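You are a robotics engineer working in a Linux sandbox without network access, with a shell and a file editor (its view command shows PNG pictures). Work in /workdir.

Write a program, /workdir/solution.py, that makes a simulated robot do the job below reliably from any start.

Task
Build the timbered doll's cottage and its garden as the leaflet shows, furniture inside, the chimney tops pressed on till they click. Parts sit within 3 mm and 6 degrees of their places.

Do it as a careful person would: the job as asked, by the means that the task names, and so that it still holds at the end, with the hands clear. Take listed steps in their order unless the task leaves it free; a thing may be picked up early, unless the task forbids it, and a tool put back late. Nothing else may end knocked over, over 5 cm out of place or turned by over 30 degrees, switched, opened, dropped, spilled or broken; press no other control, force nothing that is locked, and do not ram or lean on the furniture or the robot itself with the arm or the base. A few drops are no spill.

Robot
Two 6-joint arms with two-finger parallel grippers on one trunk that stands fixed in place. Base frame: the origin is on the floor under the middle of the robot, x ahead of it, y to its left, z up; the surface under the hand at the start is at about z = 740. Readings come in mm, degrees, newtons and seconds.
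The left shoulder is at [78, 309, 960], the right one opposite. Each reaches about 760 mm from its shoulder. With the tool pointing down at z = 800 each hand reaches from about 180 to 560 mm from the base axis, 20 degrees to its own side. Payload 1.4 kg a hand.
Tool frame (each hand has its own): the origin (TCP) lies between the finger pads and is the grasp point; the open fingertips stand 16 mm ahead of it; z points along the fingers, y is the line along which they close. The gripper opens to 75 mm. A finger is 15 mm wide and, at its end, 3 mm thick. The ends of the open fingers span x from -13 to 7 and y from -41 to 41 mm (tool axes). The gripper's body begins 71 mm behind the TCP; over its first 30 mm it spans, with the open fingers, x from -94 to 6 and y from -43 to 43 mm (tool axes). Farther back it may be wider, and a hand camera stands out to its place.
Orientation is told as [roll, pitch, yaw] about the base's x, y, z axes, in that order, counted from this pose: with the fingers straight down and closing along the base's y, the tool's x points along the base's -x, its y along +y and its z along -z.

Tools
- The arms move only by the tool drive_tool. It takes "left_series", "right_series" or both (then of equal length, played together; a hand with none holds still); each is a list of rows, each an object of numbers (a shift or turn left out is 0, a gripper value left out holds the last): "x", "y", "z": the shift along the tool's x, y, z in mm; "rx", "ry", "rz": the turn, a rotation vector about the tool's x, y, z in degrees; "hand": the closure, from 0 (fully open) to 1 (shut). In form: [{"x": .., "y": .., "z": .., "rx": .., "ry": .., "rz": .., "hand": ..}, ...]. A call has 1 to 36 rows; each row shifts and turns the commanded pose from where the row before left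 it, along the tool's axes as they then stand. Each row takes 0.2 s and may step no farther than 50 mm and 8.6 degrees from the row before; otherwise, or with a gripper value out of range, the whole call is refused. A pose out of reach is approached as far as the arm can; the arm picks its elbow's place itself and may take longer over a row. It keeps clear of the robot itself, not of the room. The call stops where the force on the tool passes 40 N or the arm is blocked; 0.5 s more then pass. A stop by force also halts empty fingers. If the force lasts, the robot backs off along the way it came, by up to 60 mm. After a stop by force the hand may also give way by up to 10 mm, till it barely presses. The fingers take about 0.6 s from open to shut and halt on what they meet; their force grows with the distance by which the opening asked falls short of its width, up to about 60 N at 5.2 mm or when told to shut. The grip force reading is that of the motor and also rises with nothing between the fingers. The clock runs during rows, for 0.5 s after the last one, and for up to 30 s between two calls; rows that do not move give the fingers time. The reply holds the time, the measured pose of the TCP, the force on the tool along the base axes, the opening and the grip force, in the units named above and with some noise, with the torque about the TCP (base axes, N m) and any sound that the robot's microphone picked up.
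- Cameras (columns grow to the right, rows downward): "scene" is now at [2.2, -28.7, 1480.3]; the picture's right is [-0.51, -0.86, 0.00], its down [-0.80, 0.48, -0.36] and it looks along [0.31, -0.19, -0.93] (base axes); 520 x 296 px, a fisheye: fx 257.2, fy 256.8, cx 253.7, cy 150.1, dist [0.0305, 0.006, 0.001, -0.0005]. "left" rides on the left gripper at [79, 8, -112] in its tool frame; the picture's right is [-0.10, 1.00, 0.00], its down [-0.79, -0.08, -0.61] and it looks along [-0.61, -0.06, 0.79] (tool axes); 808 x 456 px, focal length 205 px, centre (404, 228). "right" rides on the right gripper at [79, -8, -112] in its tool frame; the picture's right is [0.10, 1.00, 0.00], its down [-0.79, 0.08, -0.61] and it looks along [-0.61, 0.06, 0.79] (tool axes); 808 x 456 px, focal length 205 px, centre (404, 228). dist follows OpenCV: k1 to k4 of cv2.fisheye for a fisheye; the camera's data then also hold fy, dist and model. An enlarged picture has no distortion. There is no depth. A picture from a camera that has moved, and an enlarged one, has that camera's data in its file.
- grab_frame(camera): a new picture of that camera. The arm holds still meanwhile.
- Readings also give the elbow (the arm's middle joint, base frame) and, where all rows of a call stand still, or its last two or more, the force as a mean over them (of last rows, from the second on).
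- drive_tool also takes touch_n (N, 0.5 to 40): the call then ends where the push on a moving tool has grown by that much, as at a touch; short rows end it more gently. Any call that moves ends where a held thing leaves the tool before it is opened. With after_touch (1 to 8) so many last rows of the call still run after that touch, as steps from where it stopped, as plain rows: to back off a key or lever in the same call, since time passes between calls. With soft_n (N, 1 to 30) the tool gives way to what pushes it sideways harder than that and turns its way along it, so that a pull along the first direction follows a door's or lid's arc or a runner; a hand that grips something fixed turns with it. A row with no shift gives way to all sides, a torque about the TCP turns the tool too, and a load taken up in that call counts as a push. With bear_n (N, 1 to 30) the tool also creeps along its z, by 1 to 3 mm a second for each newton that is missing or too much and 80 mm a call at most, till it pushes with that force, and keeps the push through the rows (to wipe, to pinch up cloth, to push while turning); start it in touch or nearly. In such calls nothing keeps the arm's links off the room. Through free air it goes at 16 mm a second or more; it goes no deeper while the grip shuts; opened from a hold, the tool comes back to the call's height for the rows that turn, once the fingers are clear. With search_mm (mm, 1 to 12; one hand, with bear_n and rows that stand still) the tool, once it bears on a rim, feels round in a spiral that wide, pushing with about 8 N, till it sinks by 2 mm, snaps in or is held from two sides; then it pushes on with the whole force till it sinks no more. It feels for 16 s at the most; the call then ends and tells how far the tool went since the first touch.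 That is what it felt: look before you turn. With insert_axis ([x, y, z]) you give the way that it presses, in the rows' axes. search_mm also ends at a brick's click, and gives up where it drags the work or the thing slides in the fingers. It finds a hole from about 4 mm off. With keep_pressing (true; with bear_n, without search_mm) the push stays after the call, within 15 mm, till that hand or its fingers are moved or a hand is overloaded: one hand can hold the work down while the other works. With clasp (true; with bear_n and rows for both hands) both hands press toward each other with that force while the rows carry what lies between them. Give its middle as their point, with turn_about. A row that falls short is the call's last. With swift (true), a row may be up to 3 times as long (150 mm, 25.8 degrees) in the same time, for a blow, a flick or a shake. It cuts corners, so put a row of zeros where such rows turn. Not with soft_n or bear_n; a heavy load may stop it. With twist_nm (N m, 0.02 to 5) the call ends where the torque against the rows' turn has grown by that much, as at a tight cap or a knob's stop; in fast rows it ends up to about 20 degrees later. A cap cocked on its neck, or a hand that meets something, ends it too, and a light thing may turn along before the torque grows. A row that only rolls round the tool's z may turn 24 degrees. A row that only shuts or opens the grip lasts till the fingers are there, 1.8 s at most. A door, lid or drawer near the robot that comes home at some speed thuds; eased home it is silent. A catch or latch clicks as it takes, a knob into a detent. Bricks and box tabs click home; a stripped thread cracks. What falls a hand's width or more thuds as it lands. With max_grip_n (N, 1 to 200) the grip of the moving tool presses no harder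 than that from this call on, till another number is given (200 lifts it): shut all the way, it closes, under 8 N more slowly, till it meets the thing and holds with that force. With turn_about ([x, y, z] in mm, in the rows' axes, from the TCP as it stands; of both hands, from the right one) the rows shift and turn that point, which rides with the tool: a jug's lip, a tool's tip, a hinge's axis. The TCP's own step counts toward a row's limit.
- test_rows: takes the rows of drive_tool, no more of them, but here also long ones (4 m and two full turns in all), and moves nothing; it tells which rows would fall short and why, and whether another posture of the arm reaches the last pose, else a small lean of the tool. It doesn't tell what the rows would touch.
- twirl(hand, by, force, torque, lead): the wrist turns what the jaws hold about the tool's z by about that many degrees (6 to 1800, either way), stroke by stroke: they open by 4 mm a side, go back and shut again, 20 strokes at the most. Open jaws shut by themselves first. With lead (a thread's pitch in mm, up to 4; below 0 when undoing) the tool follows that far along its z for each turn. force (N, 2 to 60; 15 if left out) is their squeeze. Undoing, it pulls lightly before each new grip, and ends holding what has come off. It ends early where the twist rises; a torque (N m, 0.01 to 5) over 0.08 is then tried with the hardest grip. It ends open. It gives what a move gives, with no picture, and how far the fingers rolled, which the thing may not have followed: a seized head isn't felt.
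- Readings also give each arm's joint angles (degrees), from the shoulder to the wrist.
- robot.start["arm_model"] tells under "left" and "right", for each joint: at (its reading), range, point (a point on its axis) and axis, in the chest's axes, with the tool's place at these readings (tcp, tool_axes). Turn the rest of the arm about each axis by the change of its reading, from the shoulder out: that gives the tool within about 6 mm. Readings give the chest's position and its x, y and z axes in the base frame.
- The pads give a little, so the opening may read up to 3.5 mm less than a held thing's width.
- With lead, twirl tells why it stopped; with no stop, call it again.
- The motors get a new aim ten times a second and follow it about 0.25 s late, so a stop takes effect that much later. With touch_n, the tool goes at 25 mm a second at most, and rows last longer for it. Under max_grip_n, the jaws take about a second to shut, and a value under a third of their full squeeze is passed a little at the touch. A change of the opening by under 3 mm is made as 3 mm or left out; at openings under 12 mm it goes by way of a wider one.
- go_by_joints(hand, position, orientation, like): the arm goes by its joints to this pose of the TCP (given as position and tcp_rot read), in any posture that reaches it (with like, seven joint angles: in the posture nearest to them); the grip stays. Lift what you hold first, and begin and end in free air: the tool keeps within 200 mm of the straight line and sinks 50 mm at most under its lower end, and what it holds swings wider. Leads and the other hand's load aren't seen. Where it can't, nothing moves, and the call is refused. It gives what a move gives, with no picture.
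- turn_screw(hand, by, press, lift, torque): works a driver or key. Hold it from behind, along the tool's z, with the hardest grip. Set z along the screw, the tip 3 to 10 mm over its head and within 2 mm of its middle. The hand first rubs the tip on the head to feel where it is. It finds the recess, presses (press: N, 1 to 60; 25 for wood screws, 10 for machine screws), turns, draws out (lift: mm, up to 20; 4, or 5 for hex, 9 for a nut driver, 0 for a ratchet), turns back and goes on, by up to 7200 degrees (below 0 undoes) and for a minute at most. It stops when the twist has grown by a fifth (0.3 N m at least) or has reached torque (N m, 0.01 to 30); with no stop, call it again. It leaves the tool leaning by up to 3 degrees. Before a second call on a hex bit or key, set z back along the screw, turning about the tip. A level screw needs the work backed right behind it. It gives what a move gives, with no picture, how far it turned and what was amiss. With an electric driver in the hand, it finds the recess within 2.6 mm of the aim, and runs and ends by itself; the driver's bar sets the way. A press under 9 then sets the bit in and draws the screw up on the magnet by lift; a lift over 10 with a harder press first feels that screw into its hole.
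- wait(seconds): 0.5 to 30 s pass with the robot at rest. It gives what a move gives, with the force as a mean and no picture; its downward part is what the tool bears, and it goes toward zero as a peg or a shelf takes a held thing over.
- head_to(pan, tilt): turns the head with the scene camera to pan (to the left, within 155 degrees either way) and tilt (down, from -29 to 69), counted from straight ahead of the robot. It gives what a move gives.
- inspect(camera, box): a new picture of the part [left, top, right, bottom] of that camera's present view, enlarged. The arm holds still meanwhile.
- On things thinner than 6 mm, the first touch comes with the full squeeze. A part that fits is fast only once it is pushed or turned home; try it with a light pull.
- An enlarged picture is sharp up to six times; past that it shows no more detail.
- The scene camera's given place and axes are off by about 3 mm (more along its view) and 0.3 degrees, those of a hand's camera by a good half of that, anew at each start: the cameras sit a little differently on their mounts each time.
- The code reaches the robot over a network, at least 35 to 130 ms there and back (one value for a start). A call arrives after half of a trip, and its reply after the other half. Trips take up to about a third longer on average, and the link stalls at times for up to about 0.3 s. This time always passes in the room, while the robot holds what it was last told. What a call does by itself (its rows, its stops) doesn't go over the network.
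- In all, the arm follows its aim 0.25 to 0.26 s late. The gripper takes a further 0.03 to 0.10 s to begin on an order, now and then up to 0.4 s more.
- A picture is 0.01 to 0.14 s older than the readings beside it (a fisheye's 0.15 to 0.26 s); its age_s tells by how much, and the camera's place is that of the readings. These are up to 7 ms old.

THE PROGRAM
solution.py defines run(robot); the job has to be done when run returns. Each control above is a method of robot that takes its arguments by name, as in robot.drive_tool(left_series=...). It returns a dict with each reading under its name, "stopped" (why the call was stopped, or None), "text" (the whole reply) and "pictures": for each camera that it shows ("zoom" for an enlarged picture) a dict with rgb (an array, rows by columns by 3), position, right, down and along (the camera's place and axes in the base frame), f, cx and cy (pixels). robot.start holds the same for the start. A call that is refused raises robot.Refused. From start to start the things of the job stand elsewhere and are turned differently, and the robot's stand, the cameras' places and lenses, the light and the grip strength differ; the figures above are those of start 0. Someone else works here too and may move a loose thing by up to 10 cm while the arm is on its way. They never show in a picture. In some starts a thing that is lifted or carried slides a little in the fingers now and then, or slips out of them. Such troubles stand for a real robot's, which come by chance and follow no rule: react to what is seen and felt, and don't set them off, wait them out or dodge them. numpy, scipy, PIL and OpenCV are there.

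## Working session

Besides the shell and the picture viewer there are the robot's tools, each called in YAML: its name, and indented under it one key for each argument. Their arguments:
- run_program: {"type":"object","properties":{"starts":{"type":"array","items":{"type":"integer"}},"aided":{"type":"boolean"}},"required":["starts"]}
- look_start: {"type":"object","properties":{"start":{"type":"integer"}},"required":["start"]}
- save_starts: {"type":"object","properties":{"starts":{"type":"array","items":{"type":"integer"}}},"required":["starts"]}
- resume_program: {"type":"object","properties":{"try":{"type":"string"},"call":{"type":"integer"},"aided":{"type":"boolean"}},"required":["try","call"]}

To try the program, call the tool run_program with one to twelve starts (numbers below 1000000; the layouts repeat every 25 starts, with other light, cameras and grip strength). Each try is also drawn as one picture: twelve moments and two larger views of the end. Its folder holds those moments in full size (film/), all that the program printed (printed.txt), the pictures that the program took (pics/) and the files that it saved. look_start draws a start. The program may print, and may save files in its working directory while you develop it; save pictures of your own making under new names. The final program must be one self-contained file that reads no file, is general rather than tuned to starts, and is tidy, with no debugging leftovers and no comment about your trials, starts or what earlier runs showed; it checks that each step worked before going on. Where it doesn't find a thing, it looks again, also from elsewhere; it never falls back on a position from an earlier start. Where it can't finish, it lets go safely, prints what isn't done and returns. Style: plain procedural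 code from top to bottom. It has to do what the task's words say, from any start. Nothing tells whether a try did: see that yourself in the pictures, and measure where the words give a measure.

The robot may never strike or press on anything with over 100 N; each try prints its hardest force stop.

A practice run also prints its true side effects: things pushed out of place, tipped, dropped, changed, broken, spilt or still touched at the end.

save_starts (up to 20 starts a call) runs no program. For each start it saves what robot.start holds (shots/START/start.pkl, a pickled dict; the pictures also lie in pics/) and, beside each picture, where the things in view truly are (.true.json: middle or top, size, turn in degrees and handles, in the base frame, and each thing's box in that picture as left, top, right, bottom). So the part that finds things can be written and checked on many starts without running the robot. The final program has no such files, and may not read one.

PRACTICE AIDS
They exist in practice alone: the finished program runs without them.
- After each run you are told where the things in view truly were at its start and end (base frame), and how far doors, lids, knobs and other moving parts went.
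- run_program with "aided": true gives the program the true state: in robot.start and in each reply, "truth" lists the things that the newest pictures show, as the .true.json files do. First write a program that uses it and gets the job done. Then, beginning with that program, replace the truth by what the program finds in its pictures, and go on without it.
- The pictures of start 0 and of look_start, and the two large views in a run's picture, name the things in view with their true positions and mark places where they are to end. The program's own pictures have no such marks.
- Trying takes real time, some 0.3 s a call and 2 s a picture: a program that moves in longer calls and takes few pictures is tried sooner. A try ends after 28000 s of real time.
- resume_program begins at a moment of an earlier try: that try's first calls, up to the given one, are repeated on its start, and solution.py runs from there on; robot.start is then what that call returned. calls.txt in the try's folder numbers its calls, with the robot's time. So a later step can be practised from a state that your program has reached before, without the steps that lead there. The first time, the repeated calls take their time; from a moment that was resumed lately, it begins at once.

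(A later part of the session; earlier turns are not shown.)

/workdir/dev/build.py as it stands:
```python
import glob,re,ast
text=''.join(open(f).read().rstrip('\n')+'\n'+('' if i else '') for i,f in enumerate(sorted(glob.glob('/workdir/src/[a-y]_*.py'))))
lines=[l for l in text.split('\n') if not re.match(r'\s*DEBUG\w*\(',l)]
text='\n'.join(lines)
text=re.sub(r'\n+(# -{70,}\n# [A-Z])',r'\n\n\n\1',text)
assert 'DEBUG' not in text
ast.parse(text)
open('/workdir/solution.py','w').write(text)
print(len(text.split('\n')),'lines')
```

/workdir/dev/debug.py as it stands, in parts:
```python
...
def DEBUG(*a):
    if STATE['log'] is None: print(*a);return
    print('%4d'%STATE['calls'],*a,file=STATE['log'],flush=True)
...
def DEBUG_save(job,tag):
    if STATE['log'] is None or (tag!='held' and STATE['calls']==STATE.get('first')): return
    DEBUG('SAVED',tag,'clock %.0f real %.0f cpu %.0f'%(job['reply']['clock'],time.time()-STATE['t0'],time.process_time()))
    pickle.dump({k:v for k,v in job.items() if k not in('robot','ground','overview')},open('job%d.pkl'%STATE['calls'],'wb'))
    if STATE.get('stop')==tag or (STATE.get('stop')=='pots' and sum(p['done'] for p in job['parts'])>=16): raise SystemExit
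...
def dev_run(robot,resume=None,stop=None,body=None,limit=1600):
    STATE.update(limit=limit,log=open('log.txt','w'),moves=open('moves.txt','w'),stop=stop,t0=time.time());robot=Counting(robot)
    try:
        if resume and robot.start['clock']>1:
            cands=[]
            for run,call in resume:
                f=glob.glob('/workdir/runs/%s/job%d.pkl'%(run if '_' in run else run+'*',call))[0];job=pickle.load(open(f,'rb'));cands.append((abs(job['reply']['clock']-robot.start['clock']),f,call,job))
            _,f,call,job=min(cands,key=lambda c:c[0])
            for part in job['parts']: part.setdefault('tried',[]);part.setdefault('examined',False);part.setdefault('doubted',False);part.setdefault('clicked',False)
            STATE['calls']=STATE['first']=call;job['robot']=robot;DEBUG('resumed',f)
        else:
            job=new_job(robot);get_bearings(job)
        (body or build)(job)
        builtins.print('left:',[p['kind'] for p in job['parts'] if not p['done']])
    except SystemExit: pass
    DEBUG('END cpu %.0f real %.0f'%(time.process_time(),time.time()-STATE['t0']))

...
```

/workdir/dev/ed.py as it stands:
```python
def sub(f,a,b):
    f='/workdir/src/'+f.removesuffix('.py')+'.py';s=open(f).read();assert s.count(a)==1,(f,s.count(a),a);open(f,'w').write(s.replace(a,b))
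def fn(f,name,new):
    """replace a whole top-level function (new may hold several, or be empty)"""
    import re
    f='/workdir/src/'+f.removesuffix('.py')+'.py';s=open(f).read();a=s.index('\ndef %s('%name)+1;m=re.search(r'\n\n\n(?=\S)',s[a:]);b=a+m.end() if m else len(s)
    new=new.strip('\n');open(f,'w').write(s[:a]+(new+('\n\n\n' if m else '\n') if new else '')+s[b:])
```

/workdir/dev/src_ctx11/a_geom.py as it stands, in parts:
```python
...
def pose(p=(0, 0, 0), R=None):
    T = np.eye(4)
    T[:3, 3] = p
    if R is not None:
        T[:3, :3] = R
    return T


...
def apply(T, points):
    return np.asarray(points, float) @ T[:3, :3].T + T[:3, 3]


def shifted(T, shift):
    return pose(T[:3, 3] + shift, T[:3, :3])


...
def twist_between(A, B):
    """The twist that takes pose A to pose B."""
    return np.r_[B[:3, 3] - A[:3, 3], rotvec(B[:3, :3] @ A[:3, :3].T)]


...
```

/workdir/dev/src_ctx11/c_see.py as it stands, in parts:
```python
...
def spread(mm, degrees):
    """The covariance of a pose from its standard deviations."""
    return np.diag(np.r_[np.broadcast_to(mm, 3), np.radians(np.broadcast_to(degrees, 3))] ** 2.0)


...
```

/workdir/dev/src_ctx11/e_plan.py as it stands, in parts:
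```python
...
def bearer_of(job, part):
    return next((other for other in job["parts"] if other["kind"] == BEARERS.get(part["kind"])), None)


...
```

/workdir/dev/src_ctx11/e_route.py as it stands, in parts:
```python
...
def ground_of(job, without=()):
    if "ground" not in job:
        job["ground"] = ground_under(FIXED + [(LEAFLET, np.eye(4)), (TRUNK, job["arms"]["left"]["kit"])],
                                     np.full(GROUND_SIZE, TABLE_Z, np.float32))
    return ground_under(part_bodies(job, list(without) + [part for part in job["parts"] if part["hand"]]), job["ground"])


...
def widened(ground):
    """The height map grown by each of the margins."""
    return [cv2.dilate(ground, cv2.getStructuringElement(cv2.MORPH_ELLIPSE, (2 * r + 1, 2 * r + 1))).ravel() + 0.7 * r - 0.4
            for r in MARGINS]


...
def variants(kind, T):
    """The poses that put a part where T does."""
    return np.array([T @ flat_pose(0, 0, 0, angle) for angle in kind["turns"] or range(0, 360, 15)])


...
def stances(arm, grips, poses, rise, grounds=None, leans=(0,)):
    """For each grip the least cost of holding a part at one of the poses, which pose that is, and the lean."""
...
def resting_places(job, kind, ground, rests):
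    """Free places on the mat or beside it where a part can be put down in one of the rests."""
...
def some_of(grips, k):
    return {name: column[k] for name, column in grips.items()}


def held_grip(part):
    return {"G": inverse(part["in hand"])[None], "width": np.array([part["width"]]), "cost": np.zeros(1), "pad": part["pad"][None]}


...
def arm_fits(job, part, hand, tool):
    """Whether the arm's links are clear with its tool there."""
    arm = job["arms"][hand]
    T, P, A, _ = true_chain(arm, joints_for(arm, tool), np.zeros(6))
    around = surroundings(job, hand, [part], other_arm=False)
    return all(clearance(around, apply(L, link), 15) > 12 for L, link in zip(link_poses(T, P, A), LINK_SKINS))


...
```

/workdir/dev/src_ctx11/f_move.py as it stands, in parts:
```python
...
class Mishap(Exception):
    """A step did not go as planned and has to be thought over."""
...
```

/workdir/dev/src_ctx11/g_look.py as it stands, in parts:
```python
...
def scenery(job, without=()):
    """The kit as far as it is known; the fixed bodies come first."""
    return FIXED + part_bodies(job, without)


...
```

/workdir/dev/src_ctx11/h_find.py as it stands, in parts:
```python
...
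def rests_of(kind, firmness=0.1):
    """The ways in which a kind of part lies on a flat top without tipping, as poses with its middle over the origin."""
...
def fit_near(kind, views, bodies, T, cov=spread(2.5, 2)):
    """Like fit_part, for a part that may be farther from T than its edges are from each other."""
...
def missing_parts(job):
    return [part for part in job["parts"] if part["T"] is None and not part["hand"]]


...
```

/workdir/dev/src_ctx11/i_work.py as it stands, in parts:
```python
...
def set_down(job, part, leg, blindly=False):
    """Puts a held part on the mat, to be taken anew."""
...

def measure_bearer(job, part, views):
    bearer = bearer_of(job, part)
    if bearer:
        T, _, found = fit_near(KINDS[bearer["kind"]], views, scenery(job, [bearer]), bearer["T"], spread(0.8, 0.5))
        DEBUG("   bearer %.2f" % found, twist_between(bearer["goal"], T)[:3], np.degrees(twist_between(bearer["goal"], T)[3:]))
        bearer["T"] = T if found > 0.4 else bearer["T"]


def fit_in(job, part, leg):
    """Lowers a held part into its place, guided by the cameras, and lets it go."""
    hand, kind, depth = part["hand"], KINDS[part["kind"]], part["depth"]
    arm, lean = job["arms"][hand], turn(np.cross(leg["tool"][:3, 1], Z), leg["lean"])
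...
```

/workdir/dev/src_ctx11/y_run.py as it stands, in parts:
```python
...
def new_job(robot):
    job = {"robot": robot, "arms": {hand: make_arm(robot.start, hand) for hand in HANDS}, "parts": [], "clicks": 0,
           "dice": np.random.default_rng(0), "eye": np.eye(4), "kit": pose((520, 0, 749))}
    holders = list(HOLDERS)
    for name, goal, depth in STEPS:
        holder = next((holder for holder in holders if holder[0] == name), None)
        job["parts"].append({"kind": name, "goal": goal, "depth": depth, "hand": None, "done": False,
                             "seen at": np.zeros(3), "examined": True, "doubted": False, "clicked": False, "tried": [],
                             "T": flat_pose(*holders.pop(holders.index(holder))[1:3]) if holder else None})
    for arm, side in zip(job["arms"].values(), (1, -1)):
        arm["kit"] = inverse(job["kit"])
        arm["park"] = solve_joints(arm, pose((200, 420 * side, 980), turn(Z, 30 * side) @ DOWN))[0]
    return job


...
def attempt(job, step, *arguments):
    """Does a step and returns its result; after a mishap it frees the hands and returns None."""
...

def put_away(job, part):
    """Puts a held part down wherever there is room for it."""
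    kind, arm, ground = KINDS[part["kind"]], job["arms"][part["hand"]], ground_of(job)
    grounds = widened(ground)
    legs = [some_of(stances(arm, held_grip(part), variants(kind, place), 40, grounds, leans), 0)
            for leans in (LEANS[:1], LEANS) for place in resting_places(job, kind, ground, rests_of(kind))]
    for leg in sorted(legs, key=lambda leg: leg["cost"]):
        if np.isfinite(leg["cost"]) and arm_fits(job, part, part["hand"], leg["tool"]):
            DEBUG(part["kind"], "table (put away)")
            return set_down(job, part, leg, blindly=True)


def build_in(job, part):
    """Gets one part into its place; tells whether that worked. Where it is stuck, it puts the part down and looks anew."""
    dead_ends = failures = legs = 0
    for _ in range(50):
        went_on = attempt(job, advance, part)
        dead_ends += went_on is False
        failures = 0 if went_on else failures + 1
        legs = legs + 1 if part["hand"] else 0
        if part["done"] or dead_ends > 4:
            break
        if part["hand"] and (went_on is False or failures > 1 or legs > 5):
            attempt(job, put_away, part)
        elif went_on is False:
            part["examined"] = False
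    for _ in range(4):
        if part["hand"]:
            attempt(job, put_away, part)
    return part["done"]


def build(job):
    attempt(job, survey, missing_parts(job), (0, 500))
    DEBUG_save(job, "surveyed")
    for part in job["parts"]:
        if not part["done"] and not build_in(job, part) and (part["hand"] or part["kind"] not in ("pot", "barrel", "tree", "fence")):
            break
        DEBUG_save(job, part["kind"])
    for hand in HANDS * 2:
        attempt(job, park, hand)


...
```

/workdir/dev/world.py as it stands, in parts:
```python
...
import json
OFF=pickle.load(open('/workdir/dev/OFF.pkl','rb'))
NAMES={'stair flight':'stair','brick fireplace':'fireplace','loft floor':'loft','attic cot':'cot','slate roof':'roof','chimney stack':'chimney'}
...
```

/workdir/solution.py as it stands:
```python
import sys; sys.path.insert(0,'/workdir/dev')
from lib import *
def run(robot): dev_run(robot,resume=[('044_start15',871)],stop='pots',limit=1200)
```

```bash
cd /workdir; cat > dev/t.py <<'EOF'
import sys;sys.path.insert(0,'/workdir/dev')
from ed import *
fn('y_run','put_away','''def put_away(job, part):
    """Puts a held part down wherever there is room for it; if need be, just as it hangs from the fingers."""
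    kind, arm, ground = KINDS[part["kind"]], job["arms"][part["hand"]], ground_of(job)
    grounds, hanging = widened(ground), pose(R=DOWN) @ part["in hand"]
    hanging = shifted(hanging, (3 - apply(hanging, kind["skin"])[:, 2].min(initial=-16)) * Z)
    for rests, leans in ((rests_of(kind), LEANS[:1]), (rests_of(kind), LEANS), ([hanging], LEANS[:1])):
        legs = [some_of(stances(arm, held_grip(part), variants(kind, place), 40, grounds, leans), 0)
                for place in resting_places(job, kind, ground, rests)]
        for leg in sorted(legs, key=lambda leg: leg["cost"]):
            if np.isfinite(leg["cost"]) and arm_fits(job, part, part["hand"], leg["tool"]):
                DEBUG(part["kind"], "table (put away)")
                return set_down(job, part, leg, blindly=True)
''')
fn('y_run','build_in','''def build_in(job, part):
    """Works at a part till it is in its place. Where it is stuck, it puts the part down and looks anew."""
    dead_ends = failures = legs = 0
    for _ in range(30):
        went_on = attempt(job, advance, part)
        dead_ends += went_on is False
        failures = 0 if went_on else failures + 1
        legs = legs + 1 if part["hand"] else 0
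        if part is not next_part(job) or dead_ends > 2:
            break
        if part["hand"] and (went_on is False or failures > 1 or legs > 5):
            attempt(job, put_away, part)
        elif went_on is False:
            part["examined"] = False
    for _ in range(4):
        if part["hand"]:
            attempt(job, put_away, part)


def next_part(job):
    return next((part for part in job["parts"] if not part["done"]), None)
''')
fn('y_run','build','''def build(job):
    attempt(job, survey, missing_parts(job), (0, 500))
    DEBUG_save(job, "surveyed")
    while (part := next_part(job)) and part["rounds"] < 3 and not any(arm["held"] not in (None, part) for arm in job["arms"].values()):
        part["rounds"] += 1
        build_in(job, part)
        DEBUG_save(job, part["kind"])
    for hand in HANDS * 2:
        attempt(job, park, hand)
''')
sub('y_run','''    while (part := next_part(job)) and part["rounds"] < 3 and not any(arm["held"] not in (None, part) for arm in job["arms"].values()):
        part["rounds"] += 1
        build_in(job, part)
        DEBUG_save(job, part["kind"])
''','''    while (part := next_part(job)) and part["rounds"] < 3:
        part["rounds"] += 1
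        build_in(job, part)
        DEBUG_save(job, part["kind"])
        if part["hand"]:
            break
''')
sub('y_run','''"clicked": False, "tried": [],''','''"clicked": False, "tried": [], "rounds": 0,''')
fn('i_work','measure_bearer','''def measure_bearer(job, part, views):
    """Measures how the part sits that is to take this one."""
    bearer = bearer_of(job, part)
    if bearer:
        T, _, found = fit_near(KINDS[bearer["kind"]], views, scenery(job, [bearer]), bearer["T"], spread(0.8, 0.5))
        DEBUG("   bearer %.2f" % found, twist_between(bearer["goal"], T)[:3], np.degrees(twist_between(bearer["goal"], T)[3:]))
        if found < 0.2:
            bearer.update({"done": False, "examined": False})
            raise Mishap(f"the {bearer['kind']} is not in its place")
        bearer["T"] = T if found > 0.4 else bearer["T"]
''')
EOF
python3 dev/t.py; sed -i "s/part.setdefault('clicked',False)/part.setdefault('clicked',False);part.setdefault('rounds',0)/" dev/debug.py; python3 dev/names.py; grep -h "bearer 0\.[0-3]" runs/044*/log.txt | wc -l;  for s in 1 4 6 11 14 15; do grep "bearer 0\.[0-3]" runs/044_start$s/log.txt | head -3 | cut -c1-100; echo; done; sed -n 277,407p src/h_find.py
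```

```text
unused set()
87
 771    bearer 0.34 [ 4.28  2.25 -0.64] [  0.34   0.34 178.34]
 912    bearer 0.20 [ 1.87  1.4  -1.19] [  0.18   0.19 178.31]
 917    bearer 0.15 [3.28 0.13 0.47] [  0.32  -0.51 178.4 ]

 844    bearer 0.28 [-0.68 -0.06  0.92] [ 0.44 -0.33 -0.66]
 870    bearer 0.16 [-0.46 -1.79  2.17] [-0.07 -0.33 -0.92]
 878    bearer 0.37 [-0.27 -2.27  0.27] [-0.05 -0.32 -0.43]

 663    bearer 0.38 [-1.38  2.36 -0.69] [-0.85 -0.45 -0.29]
 670    bearer 0.36 [-1.67  2.78 -1.19] [-0.88 -0.61 -0.21]
 679    bearer 0.34 [-1.66  2.7  -1.23] [-0.85 -0.57 -0.24]

 684    bearer 0.00 [-1.16 -0.28 -0.5 ] [-0.22  0.14 -0.17]
 687    bearer 0.00 [-1.16 -0.28 -0.5 ] [-0.22  0.14 -0.17]


2111    bearer 0.10 [-0.23 -0.51 -0.95] [  0.3    0.6  178.73]
2115    bearer 0.08 [-0.45 -1.32 -1.02] [  0.68   0.56 178.83]
2118    bearer 0.06 [ 0.35 -1.48  0.05] [  0.5    0.5  178.67]

def missing_parts(job):
    return [part for part in job["parts"] if part["T"] is None and not part["hand"]]


def take_stock(job, hand, region, but=None):
    """Brings what is known of the loose parts in a region, but for one, up to date from where a hand's camera stands."""
    overview, passed = look(job, hand, region), []
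    if overview["found"] < 0.45:
        return
    scale = int(np.clip(overview["f"] / np.linalg.norm(overview["T"][:3, 3] - region.mean(0)) * 1.6, 2, 4))
    lying = [part for part in job["parts"] if part["T"] is not None and not part["hand"] and not part["done"]]
    view = weigh(overview, scenery(job, lying), scale)
    for part in lying:
        if part is not but and within(region, part["T"][:3, 3]) and is_gone(job, part, view):
            DEBUG("   gone", part["kind"], part["T"][:3, 3])
            DEBUG_view(overview, scenery(job, [part]), part, "gone")
            part["T"] = None
    for name, x, y, _, _ in HOLDERS:
        part, T = next((part for part in missing_parts(job) if part["kind"] == name), None), flat_pose(x, y)
        if part and within(region, T[:3, 3]) and all(gap(T, there)[0] > 10 for _, there in part_bodies(job)):
            part["T"] = T if edges_found(KINDS[name], overview, scenery(job), T) > 0.55 else None
    view = None
    while missing_parts(job):
        view = view or weigh(overview, scenery(job), scale)
        patches = [patch for patch in oddities(view) if within(region, patch["points"].mean(0))
                   and all(np.linalg.norm(patch["points"].mean(0) - spot) > 8 for spot in passed)]
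        if not patches:
            return
        points = patches[0]["points"]
        passed.append(points.mean(0))
        DEBUG("   patch %.0f" % patches[0]["area"], passed[-1])
        margin = 10 + 0.25 * np.ptp(points, axis=0).max()
        bodies = scenery(job)
        close = hand_picture(job, hand, box_corners(points.min(0) - [margin, margin, 0], points.max(0) + [margin, margin, 0]))
        close["T"] = overview["T"]
        exposure = np.median(sample(close, project(close, points)[0]) / (sample(overview, project(overview, points)[0]) + 1e-3))
        close = weigh(dict(close, gain=overview["gain"] * exposure), bodies, 4)
        patch = min(oddities(close), key=lambda patch: np.linalg.norm(patch["points"] - passed[-1], axis=1).min(), default=None)
        name, T = identify(job, close, patch, sorted({part["kind"] for part in missing_parts(job)}), bodies) if patch else (None, None)
        if name:
            part = min((part for part in missing_parts(job) if part["kind"] == name),
                       key=lambda part: np.linalg.norm(part["seen at"] - T[:3, 3]))
            part.update({"T": T, "seen at": T[:3, 3], "examined": False, "doubted": False})
            DEBUG("   found", part["kind"], part["T"][:3, 3], part["T"][2, :3], "%.0f" % yaw_of(part["T"]))
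            DEBUG_view(close, bodies, part, "found")
            view = None


def within(corners, point):
    return (point[:2] > corners.min(0)[:2]).all() and (point[:2] < corners.max(0)[:2]).all()


def corners_of(kind, T, margin=4.0):
    return apply(T, box_corners(kind["shape"]["low"].min(0) - margin, kind["shape"]["high"].max(0) + margin))


def spots_on(kind, T):
    """Some points on a part that are not near its lowest."""
    points = apply(T, kind["skin"])
    points = points[points[:, 2] > points[:, 2].min() + 2]
    return points[np.linspace(0, len(points) - 1, 24).astype(int)]


def area_from(kind, T, view):
    return aspects_of(kind)[3][(ASPECTS @ apply(inverse(T), view["T"][:3, 3])).argmax()]


def edges_found(kind, view, bodies, T):
    return fit_part(kind, [view], bodies, T, spread(1, 1), (3, 2))[2]


def is_there(kind, T, views, bodies, found):
    """Whether a fit is to be believed: most of its edges were found, or a fair share of them and its colours."""
    return found > 0.6 or found > 0.3 and sum(exact_support(kind, T, weigh(view, bodies, 6))[0] for view in views) > 0


def is_gone(job, part, view):
    """Whether a view that was weighed without a part is better explained so, and lacks the part's edges."""
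    kind, T = KINDS[part["kind"]], part["T"]
    total, shown = exact_support(kind, T, view)
    pixels = shown * (view["f"] / project(view, T[:3, 3])[1]) ** 2
    return (shown > 0.6 * area_from(kind, T, view) and pixels > 200 and total < -0.3 * shown
            and edges_found(kind, view, scenery(job, [part]), T) < 0.3)


def pose_from(job, part, views):
    """How a part lies near where it was thought to, judged from several views; None if it is not there."""
    kind, bodies, ground, dice = KINDS[part["kind"]], scenery(job, [part]), ground_of(job, [part]), job["dice"]
    views, middle = [weigh(view, bodies, 4) for view in views], apply(part["T"], kind["middle"])
    trials = [trial for rest in [*rests_of(kind), np.eye(4)]
              for trial in settle(part["kind"], guesses_around(kind, rest, middle, dice), views, ground, dice)[:1]]
    rating, _, T = best_fit(trials, views, bodies, ground)
    same, _, found = fit_near(kind, views, bodies, part["T"])
    return same if merit(kind, same, views, found) > 1.05 * rating else T


def examine(job, part):
    """Finds a loose part anew from two sides, as one view can mislead."""
    kind, T, sides, views = KINDS[part["kind"]], part["T"], np.zeros((0, 3)), []
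    hand = nearer_hand(job, T[1, 3])

    def dislike(directions):
        return 12 * (directions[:, 2] - 0.7) ** 2 + 7 * ((directions @ sides.T) ** 2).sum(1)

    park(job, other_hand(hand))
    for _ in range(2):
        if go_to_view(job, hand, spots_on(kind, T), dislike, subject=part):
            views.append(look(job, hand, corners_of(kind, T, 14)))
            sides = np.r_[sides, [unit((views[-1]["T"] - T)[:3, 3] * [1, 1, 0])]]
    part.update({"T": pose_from(job, part, views) if views else T, "examined": True, "seen at": T[:3, 3]})
    DEBUG("   examined", part["kind"], len(views), "lost" if part["T"] is None else gap(T, nearest_variant(kind, part["T"], T)))
    DEBUG_view(views, scenery(job, [part]), dict(part, T=T if part["T"] is None else part["T"]), "examined")
    if part["T"] is None:
        take_stock(job, hand, corners_of(kind, T, 120))


def nearer_hand(job, y):
    return "left" if y + job["kit"][1, 3] > -20 else "right"


def survey(job, wanted, near):
    """Looks over the table, beginning near a place, till the wanted parts are found; tells whether they were."""
    for direction, back in (((0, 0, 1), 80), ((-0.5, 0.5, 1), 135), ((-0.5, -0.5, 1), 135), ((0.3, 0, 1), 135)):
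        for y in sorted((390, 200, 0, -200, -390), key=lambda y: abs(y - near[1])):
            if all(part["T"] is not None for part in wanted):
                return True
            hand = nearer_hand(job, y)
            park(job, other_hand(hand))
            if go_to_view(job, hand, box_corners((-200, y - 80, 0), (-20, y + 80, 1)), from_direction(direction), UNSEEN):
                take_stock(job, hand, box_corners((-300, y - 130, 0), (back, y + 130, 1)))
    return all(part["T"] is not None for part in wanted)
```

run_program:
  starts: [0,3,5,7,8,9,10,17]

```text
start 0: the program ran to its end; ended at 1356 s after 644 calls; force stops 0; side effects: none; picture: runs/050_start0/film.png
truly, at the start (base frame, mm): long wall panel middle [628.0, 152.0, 778.0], turned -90.0 degrees; red door panel middle [576.0, 240.0, 778.0], turned -90.0 degrees; side wall panel middle [524.0, 120.0, 778.0], turned -90.0 degrees; window panel middle [524.0, 240.0, 778.0], turned -90.0 degrees; side wall panel middle [576.0, 120.0, 778.0], turned -90.0 degrees; window panel middle [472.0, 102.0, 778.0], turned -90.0 degrees; brick fireplace middle [514.0, 304.0, 772.0], turned -99.0 degrees; stair flight middle [404.0, 326.0, 764.0], turned 161.0 degrees; loft floor middle [392.0, 155.0, 763.0], turned -90.0 degrees; gable panel middle [468.0, -295.0, 774.0], turned -90.0 degrees; gable panel middle [520.0, -295.0, 774.0], turned -90.0 degrees; attic cot middle [331.0, -411.0, 755.0], turned -20.0 degrees; slate roof middle [600.0, -330.0, 788.0], turned -90.0 degrees; chimney stack middle [390.0, -439.0, 764.0], turned 139.0 degrees; picket fence middle [438.0, -25.0, 763.0], turned -90.0 degrees; picket fence middle [438.0, -135.0, 763.0], turned -90.0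 degrees
truly, at the end (base frame, mm): long wall panel middle [630.0, 158.0, 764.0], turned -89.0 degrees; red door panel middle [576.0, 240.0, 778.0], turned -90.0 degrees; side wall panel middle [524.0, 120.0, 778.0], turned -90.0 degrees; window panel middle [524.0, 240.0, 778.0], turned -90.0 degrees; side wall panel middle [577.0, 119.0, 778.0], turned -90.0 degrees; window panel middle [472.0, 102.0, 778.0], turned -90.0 degrees; brick fireplace middle [594.0, -121.0, 786.0], turned 90.0 degrees; stair flight middle [609.0, -52.0, 787.0], turned -92.0 degrees; loft floor middle [392.0, 155.0, 763.0], turned -90.0 degrees; gable panel middle [468.0, -295.0, 774.0], turned -90.0 degrees; gable panel middle [520.0, -295.0, 774.0], turned -90.0 degrees; attic cot middle [330.0, -411.0, 755.0], turned -19.0 degrees; slate roof middle [600.0, -330.0, 788.0], turned -90.0 degrees; chimney stack middle [390.0, -439.0, 764.0], turned 139.0 degrees; picket fence middle [438.0, -25.0, 763.0], turned -90.0 degrees; picket fence middle [438.0, -135.0, 763.0], turned -90.0 degrees
left: ['long wall', 'side wall', 'side wall', 'door', 'window', 'window', 'loft', 'cot', 'gable', 'gable', 'roof', 'chimney', 'pot', 'pot', 'barrel', 'tree', 'fence', 'fence']

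start 3: the program ran to its end; ended at 2196 s after 1204 calls; force stops 0; side effects: none; picture: runs/050_start3/film.png
truly, at the start (base frame, mm): long wall panel middle [528.0, 302.0, 778.0], turned -90.0 degrees; red door panel middle [476.0, 390.0, 778.0], turned -90.0 degrees; side wall panel middle [424.0, 270.0, 778.0], turned -90.0 degrees; window panel middle [424.0, 390.0, 778.0], turned -90.0 degrees; side wall panel middle [476.0, 270.0, 778.0], turned -90.0 degrees; window panel middle [372.0, 252.0, 778.0], turned -90.0 degrees; brick fireplace middle [513.0, 457.0, 772.0], turned 107.0 degrees; stair flight middle [254.0, 83.0, 773.0], turned 125.0 degrees; loft floor middle [292.0, 305.0, 763.0], turned -90.0 degrees; gable panel middle [368.0, -145.0, 774.0], turned -90.0 degrees; gable panel middle [420.0, -145.0, 774.0], turned -90.0 degrees; attic cot middle [343.0, -62.0, 757.0], turned 98.0 degrees; slate roof middle [495.0, -299.0, 788.0], turned 53.0 degrees; chimney stack middle [314.0, -148.0, 764.0], turned 72.0 degrees; picket fence middle [338.0, 125.0, 763.0], turned -90.0 degrees; picket fence middle [338.0, 15.0, 763.0], turned -90.0 degrees
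truly, at the end (base frame, mm): red door panel middle [454.0, 70.0, 792.0], turned 90.0 degrees; side wall panel middle [495.0, 0.0, 792.0], turned 0.0 degrees; window panel middle [454.0, 26.0, 792.0], turned 90.0 degrees; window panel middle [454.0, 115.0, 792.0], turned 90.0 degrees; loft floor middle [494.0, 71.0, 835.0], turned -90.0 degrees; gable panel middle [495.0, 0.0, 851.0], turned 180.0 degrees; slate roof middle [495.0, 71.0, 860.0], turned -90.0 degrees; chimney stack middle [495.0, 22.0, 906.0], turned 90.0 degrees; picket fence middle [395.0, 122.0, 777.0], turned -90.0 degrees; picket fence middle [395.0, 18.0, 777.0], turned -90.0 degrees; tiny apple tree middle [466.0, 176.0, 798.0], turned 77.0 degrees; rain butt middle [458.0, -32.0, 775.0], turned 161.0 degrees
left: []

start 5: the program ran to its end; ended at 2064 s after 1083 calls; force stops 0; side effects: none; picture: runs/050_start5/film.png
truly, at the start (base frame, mm): long wall panel middle [478.0, 152.0, 778.0], turned -90.0 degrees; red door panel middle [426.0, 240.0, 778.0], turned -90.0 degrees; side wall panel middle [374.0, 120.0, 778.0], turned -90.0 degrees; window panel middle [374.0, 240.0, 778.0], turned -90.0 degrees; side wall panel middle [426.0, 120.0, 778.0], turned -90.0 degrees; window panel middle [322.0, 102.0, 778.0], turned -90.0 degrees; brick fireplace middle [425.0, 192.0, 772.0], turned -99.0 degrees; stair flight middle [463.0, 276.0, 773.0], turned -37.0 degrees; loft floor middle [233.0, 110.0, 763.0], turned 76.0 degrees; gable panel middle [318.0, -295.0, 774.0], turned -90.0 degrees; gable panel middle [370.0, -295.0, 774.0], turned -90.0 degrees; attic cot middle [387.0, -447.0, 757.0], turned 106.0 degrees; slate roof middle [450.0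, -330.0, 788.0], turned -90.0 degrees; chimney stack middle [271.0, -416.0, 764.0], turned -54.0 degrees; picket fence middle [288.0, -25.0, 763.0], turned -90.0 degrees; picket fence middle [288.0, -135.0, 763.0], turned -90.0 degrees
truly, at the end (base frame, mm): red door panel middle [404.0, -80.0, 792.0], turned -90.0 degrees; side wall panel middle [444.0, -150.0, 792.0], turned 180.0 degrees; window panel middle [404.0, -125.0, 792.0], turned -90.0 degrees; window panel middle [404.0, -35.0, 792.0], turned -90.0 degrees; loft floor middle [444.0, -80.0, 835.0], turned -90.0 degrees; gable panel middle [445.0, -151.0, 851.0], turned 180.0 degrees; slate roof middle [445.0, -80.0, 860.0], turned -90.0 degrees; chimney stack middle [445.0, -128.0, 906.0], turned -91.0 degrees; picket fence middle [344.0, -28.0, 777.0], turned -90.0 degrees; picket fence middle [344.0, -132.0, 777.0], turned -90.0 degrees; tiny apple tree middle [416.0, 26.0, 798.0], turned 81.0 degrees; rain butt middle [409.0, -182.0, 775.0], turned -106.0 degrees; chimney top middle [445.0, -138.0, 922.0], turned -43.0 degrees; chimney top middle [445.0, -118.0, 922.0], turned -174.0 degrees; brown project board middle [350.0, -80.0, 751.0], turned -90.0 degrees; cottage base middle [416.0, -80.0, 787.0], turned -90.0 degrees
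left: []

start 7: the program ran to its end; ended at 2609 s after 1439 calls; force stops 0; side effects: none; picture: runs/050_start7/film.png
truly, at the start (base frame, mm): long wall panel middle [628.0, 152.0, 778.0], turned -90.0 degrees; red door panel middle [576.0, 240.0, 778.0], turned -90.0 degrees; side wall panel middle [524.0, 120.0, 778.0], turned -90.0 degrees; window panel middle [524.0, 240.0, 778.0], turned -90.0 degrees; side wall panel middle [576.0, 120.0, 778.0], turned -90.0 degrees; window panel middle [472.0, 102.0, 778.0], turned -90.0 degrees; brick fireplace middle [363.0, 16.0, 772.0], turned 166.0 degrees; stair flight middle [524.0, 298.0, 773.0], turned 66.0 degrees; loft floor middle [392.0, 155.0, 763.0], turned -90.0 degrees; gable panel middle [468.0, -295.0, 774.0], turned -90.0 degrees; gable panel middle [520.0, -295.0, 774.0], turned -90.0 degrees; attic cot middle [506.0, -456.0, 757.0], turned -65.0 degrees; slate roof middle [621.0, -393.0, 783.0], turned -87.0 degrees; chimney stack middle [407.0, -440.0, 764.0], turned 31.0 degrees; picket fence middle [438.0, -25.0, 763.0], turned -90.0 degrees; picket fence middle [438.0, -135.0, 763.0], turned -90.0 degrees
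truly, at the end (base frame, mm): red door panel middle [553.0, -79.0, 792.0], turned -90.0 degrees; side wall panel middle [594.0, -148.0, 792.0], turned 0.0 degrees; window panel middle [553.0, -123.0, 792.0], turned -89.0 degrees; window panel middle [552.0, -34.0, 792.0], turned -89.0 degrees; loft floor middle [594.0, -78.0, 835.0], turned -89.0 degrees; gable panel middle [595.0, -148.0, 851.0], turned -179.0 degrees; slate roof middle [594.0, -77.0, 860.0], turned -89.0 degrees; chimney stack middle [595.0, -125.0, 906.0], turned 93.0 degrees; picket fence middle [492.0, -28.0, 777.0], turned -89.0 degrees; picket fence middle [493.0, -131.0, 777.0], turned -90.0 degrees; tiny apple tree middle [564.0, 27.0, 798.0], turned 78.0 degrees; rain butt middle [558.0, -182.0, 775.0], turned -29.0 degrees; chimney top middle [595.0, -135.0, 922.0], turned -175.0 degrees; chimney top middle [594.0, -115.0, 922.0], turned -167.0 degrees
left: []

start 8: the program ran to its end; ended at 2568 s after 1342 calls; force stops 0; side effects: none; picture: runs/050_start8/film.png
truly, at the start (base frame, mm): long wall panel middle [478.0, 152.0, 778.0], turned -90.0 degrees; red door panel middle [426.0, 240.0, 778.0], turned -90.0 degrees; side wall panel middle [374.0, 120.0, 778.0], turned -90.0 degrees; window panel middle [374.0, 240.0, 778.0], turned -90.0 degrees; side wall panel middle [426.0, 120.0, 778.0], turned -90.0 degrees; window panel middle [322.0, 102.0, 778.0], turned -90.0 degrees; brick fireplace middle [339.0, 179.0, 772.0], turned -87.0 degrees; stair flight middle [309.0, 296.0, 773.0], turned -117.0 degrees; loft floor middle [242.0, 155.0, 763.0], turned -90.0 degrees; gable panel middle [318.0, -295.0, 774.0], turned -90.0 degrees;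 gable panel middle [370.0, -295.0, 774.0], turned -90.0 degrees; attic cot middle [211.0, -342.0, 757.0], turned 64.0 degrees; slate roof middle [428.0, -428.0, 783.0], turned 179.0 degrees; chimney stack middle [214.0, -498.0, 755.0], turned 102.0 degrees; picket fence middle [288.0, -25.0, 763.0], turned -90.0 degrees; picket fence middle [288.0, -135.0, 763.0], turned -90.0 degrees
truly, at the end (base frame, mm): red door panel middle [404.0, -79.0, 792.0], turned -90.0 degrees; side wall panel middle [444.0, -150.0, 792.0], turned -180.0 degrees; window panel middle [404.0, -124.0, 792.0], turned -90.0 degrees; window panel middle [404.0, -35.0, 792.0], turned -90.0 degrees; loft floor middle [443.0, -80.0, 835.0], turned -90.0 degrees; gable panel middle [444.0, -150.0, 851.0], turned 180.0 degrees; slate roof middle [444.0, -79.0, 860.0], turned -90.0 degrees; chimney stack middle [444.0, -127.0, 906.0], turned -90.0 degrees; picket fence middle [344.0, -27.0, 777.0], turned -90.0 degrees; picket fence middle [344.0, -132.0, 777.0], turned -90.0 degrees; tiny apple tree middle [416.0, 27.0, 798.0], turned -169.0 degrees; rain butt middle [408.0, -183.0, 775.0], turned 5.0 degrees; chimney top middle [444.0, -117.0, 922.0], turned 56.0 degrees; chimney top middle [444.0, -137.0, 922.0], turned 169.0 degrees; brown project board middle [350.0, -80.0, 751.0], turned -90.0 degrees
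left: []

start 9: the program ran to its end; ended at 2717 s after 1500 calls; force stops 0; side effects: none; picture: runs/050_start9/film.png
truly, at the start (base frame, mm): long wall panel middle [578.0, 202.0, 778.0], turned -90.0 degrees; red door panel middle [526.0, 290.0, 778.0], turned -90.0 degrees; side wall panel middle [474.0, 170.0, 778.0], turned -90.0 degrees; window panel middle [474.0, 290.0, 778.0], turned -90.0 degrees; side wall panel middle [526.0, 170.0, 778.0], turned -90.0 degrees; window panel middle [422.0, 152.0, 778.0], turned -90.0 degrees; brick fireplace middle [642.0, 210.0, 748.0], turned -27.0 degrees; stair flight middle [610.0, 312.0, 773.0], turned -31.0 degrees; loft floor middle [342.0, 205.0, 763.0], turned -90.0 degrees; gable panel middle [418.0, -245.0, 774.0], turned -90.0 degrees; gable panel middle [470.0, -245.0, 774.0], turned -90.0 degrees; attic cot middle [390.0, -398.0, 757.0], turned -32.0 degrees; slate roof middle [587.0, -357.0, 783.0], turned -100.0 degrees; chimney stack middle [302.0, -283.0, 764.0], turned -4.0 degrees; picket fence middle [388.0, 25.0, 763.0], turned -90.0 degrees; picket fence middle [388.0, -85.0, 763.0], turned -90.0 degrees
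truly, at the end (base frame, mm): red door panel middle [506.0, -29.0, 792.0], turned 90.0 degrees; side wall panel middle [545.0, -99.0, 792.0], turned 0.0 degrees; window panel middle [505.0, -74.0, 792.0], turned 90.0 degrees; side wall panel middle [545.0, 40.0, 792.0], turned 0.0 degrees; window panel middle [505.0, 16.0, 792.0], turned -90.0 degrees; loft floor middle [545.0, -30.0, 835.0], turned -90.0 degrees; gable panel middle [545.0, 40.0, 851.0], turned -180.0 degrees; gable panel middle [545.0, -100.0, 851.0], turned -180.0 degrees; slate roof middle [545.0, -29.0, 860.0], turned -90.0 degrees; chimney stack middle [545.0, -77.0, 906.0], turned -89.0 degrees; picket fence middle [388.0, 25.0, 763.0], turned -90.0 degrees; picket fence middle [388.0, -85.0, 763.0], turned -90.0 degrees; tiny apple tree middle [517.0, 76.0, 798.0], turned 2.0 degrees; rain butt middle [510.0, -132.0, 775.0], turned -41.0 degrees; chimney top middle [545.0, -67.0, 922.0], turned -175.0 degrees; chimney top middle [545.0, -87.0, 922.0], turned -145.0 degrees

start 10: the program ran to its end; ended at 2075 s after 1161 calls; force stops 0; side effects: none; picture: runs/050_start10/film.png
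truly, at the start (base frame, mm): long wall panel middle [578.0, 152.0, 778.0], turned -90.0 degrees; red door panel middle [526.0, 240.0, 778.0], turned -90.0 degrees; side wall panel middle [474.0, 120.0, 778.0], turned -90.0 degrees; window panel middle [474.0, 240.0, 778.0], turned -90.0 degrees; side wall panel middle [526.0, 120.0, 778.0], turned -90.0 degrees; window panel middle [422.0, 102.0, 778.0], turned -90.0 degrees; brick fireplace middle [429.0, 270.0, 772.0], turned -77.0 degrees; stair flight middle [565.0, 301.0, 773.0], turned -166.0 degrees; loft floor middle [342.0, 155.0, 763.0], turned -90.0 degrees; gable panel middle [418.0, -295.0, 774.0], turned -90.0 degrees; gable panel middle [470.0, -295.0, 774.0], turned -90.0 degrees; attic cot middle [307.0, -370.0, 757.0], turned -152.0 degrees; slate roof middle [550.0, -330.0, 788.0], turned -90.0 degrees; chimney stack middle [321.0, -239.0, 764.0], turned 41.0 degrees; picket fence middle [388.0, -25.0, 763.0], turned -90.0 degrees; picket fence middle [388.0, -135.0, 763.0], turned -90.0 degrees
truly, at the end (base frame, mm): red door panel middle [506.0, -80.0, 792.0], turned -90.0 degrees; side wall panel middle [546.0, -149.0, 792.0], turned -180.0 degrees; window panel middle [506.0, -125.0, 792.0], turned -90.0 degrees; window panel middle [505.0, -35.0, 792.0], turned -90.0 degrees; loft floor middle [546.0, -79.0, 835.0], turned -90.0 degrees; gable panel middle [547.0, -149.0, 851.0], turned -180.0 degrees; slate roof middle [546.0, -78.0, 860.0], turned -90.0 degrees; chimney stack middle [547.0, -126.0, 906.0], turned 90.0 degrees; picket fence middle [446.0, -28.0, 777.0], turned -90.0 degrees; picket fence middle [446.0, -132.0, 777.0], turned -90.0 degrees; tiny apple tree middle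 [518.0, 27.0, 798.0], turned -41.0 degrees; rain butt middle [509.0, -182.0, 775.0], turned 3.0 degrees; chimney top middle [546.0, -136.0, 923.0], turned -158.0 degrees; chimney top middle [547.0, -116.0, 922.0], turned -74.0 degrees
left: []

start 17: the program ran to its end; ended at 2186 s after 1220 calls; force stops 0; side effects: none; picture: runs/050_start17/film.png
truly, at the start (base frame, mm): long wall panel middle [578.0, 152.0, 778.0], turned -90.0 degrees; red door panel middle [526.0, 240.0, 778.0], turned -90.0 degrees; side wall panel middle [474.0, 120.0, 778.0], turned -90.0 degrees; window panel middle [474.0, 240.0, 778.0], turned -90.0 degrees; side wall panel middle [526.0, 120.0, 778.0], turned -90.0 degrees; window panel middle [422.0, 102.0, 778.0], turned -90.0 degrees; brick fireplace middle [361.0, 262.0, 772.0], turned 115.0 degrees; stair flight middle [498.0, 327.0, 770.0], turned -61.0 degrees; loft floor middle [342.0, 155.0, 763.0], turned -90.0 degrees; gable panel middle [418.0, -295.0, 774.0], turned -90.0 degrees; gable panel middle [470.0, -295.0, 774.0], turned -90.0 degrees; attic cot middle [270.0, -290.0, 750.0], turned -99.0 degrees; slate roof middle [597.0, -414.0, 783.0], turned -72.0 degrees; chimney stack middle [333.0, -179.0, 764.0], turned -19.0 degrees; picket fence middle [388.0, -25.0, 763.0], turned -90.0 degrees; picket fence middle [388.0, -135.0, 763.0], turned -90.0 degrees
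truly, at the end (base frame, mm): red door panel middle [504.0, -80.0, 792.0], turned -90.0 degrees; side wall panel middle [545.0, -150.0, 792.0], turned 180.0 degrees; window panel middle [505.0, -125.0, 792.0], turned -90.0 degrees; window panel middle [504.0, -35.0, 792.0], turned -90.0 degrees; loft floor middle [544.0, -79.0, 835.0], turned -90.0 degrees; gable panel middle [544.0, -149.0, 851.0], turned -180.0 degrees; slate roof middle [544.0, -80.0, 860.0], turned -89.0 degrees; chimney stack middle [544.0, -129.0, 906.0], turned -91.0 degrees; picket fence middle [445.0, -28.0, 777.0], turned -90.0 degrees; picket fence middle [444.0, -133.0, 777.0], turned -90.0 degrees; tiny apple tree middle [516.0, 26.0, 798.0], turned 51.0 degrees; rain butt middle [508.0, -182.0, 775.0], turned 161.0 degrees; chimney top middle [544.0, -119.0, 922.0], turned 155.0 degrees; chimney top middle [544.0, -139.0, 922.0], turned -95.0 degrees
left: []
```

```bash
cd /workdir; python3 dev/sum.py 050; awk 'NR%8==0' dev/mon.txt | head -20; pkill -f mon.sh; python3 dev/build.py; cp solution.py dev/built_ctx11a.py; wc solution.py
```

```text
S0 cali:46 surv:95 stair:200[tTtG 105 p0.57] firep:289[tTtG 89 p0.54] long :556[tttttttttttttt 267 !left arm was stopped: stopped in r] long :631[tttNNN 75] long :643[NNN 12]  clock 1345 real 1164 cpu 266
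S3 cali:46 surv:105 stair firep long  side  side  door windo windo loft cot gable gable roof:661[tTtG 77 p1.15] chimn pot pot:938[tTtGPP 155 p2.63] barre tree:1081[tTtG 69 p0.44] fence fence:1202[tGtG 70 p1.01]  clock 2182 real 1942 cpu 402
S5 cali:46 surv:89 stair firep long  side  side  door windo windo loft cot:548[tG 91 p1.43] gable gable roof chimn pot pot:897[ttTtGP 118 p1.68 !left arm fell short of its aim] barre tree fence fence  clock 2049 real 1829 cpu 384
S7 cali:46 surv:98 stair:205[tTttG 107 p0.88] firep long :346[ttHG 79 p0.34 !left arm was stopped: stopped in r] side :426[tGNTtG 80 p0.28] side  door windo windo loft cot:704[tG 84 p1.18] gable gable roof chimn pot:1094[tTtTtGPP 205 p1.49 !pot: the right arm was stopped: st] pot barre:1272[tG 95 p0.74] tree fence fence  clock 2596 real 2289 cpu 484
S8 cali:46 surv:115 stair firep long  side  side  door:413[tGtG 71 p0.53] windo windo loft cot:672[tTtG 124 p1.42] gable gable roof:827[tGtG 77 p0.87] chimn pot:991[tTtGP 127 p2.11] pot:1130[tTtTtGP 139 p1.66] barre tree:1257[tHG 71 p0.34] fence fence  clock 2553 real 2128 cpu 448
S9 cali:46 surv:133 stair firep:264[ttHG 80 p1.19] long  side  side  door windo windo loft cot:655[tG 85 p1.17] gable:737[tG 82 p0.29] gable roof chimn pot:1135[tTtGPPP 249 p1.65 !pot: the right arm was stopped: st] pot:1177[tGT 42 !chimney is not in its place] chimn:1271[tGtG 94 p1.03] pot:1394[tTtGP 123 p2.28] barre tree END:1501[t 10]  clock 2693 real 2270 cpu 478
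S10 cali:46 surv:92 stair firep:214[tTtG 72 p1.09] long  side  side  door windo windo loft:486[tGG 51 p1.07] cot gable gable roof chimn pot:912[tTtGPPP 172 p1.72 !right arm was stopped: stopped in ,pot: the right arm was stopped: st] pot:1009[tGGP 97 p1.86 !pot cannot be made out in the hand] barre tree fence fence  clock 2063 real 1873 cpu 397
S17 cali:45 surv:107 stair firep:250[tTtG 81 p0.20] long  side  side  door windo windo loft cot:642[tHGG 99 p1.44 !cot cannot be made out in the hand] gable gable roof chimn pot pot:984[tTtGP 121 p1.50] barre tree:1111[tGtG 86 p0.18] fence fence  clock 2173 real 1924 cpu 416
2672 lines
  2671  17524 134712 solution.pyawk: fatal: cannot open file `dev/mon.txt' for reading: No such file or directory
```

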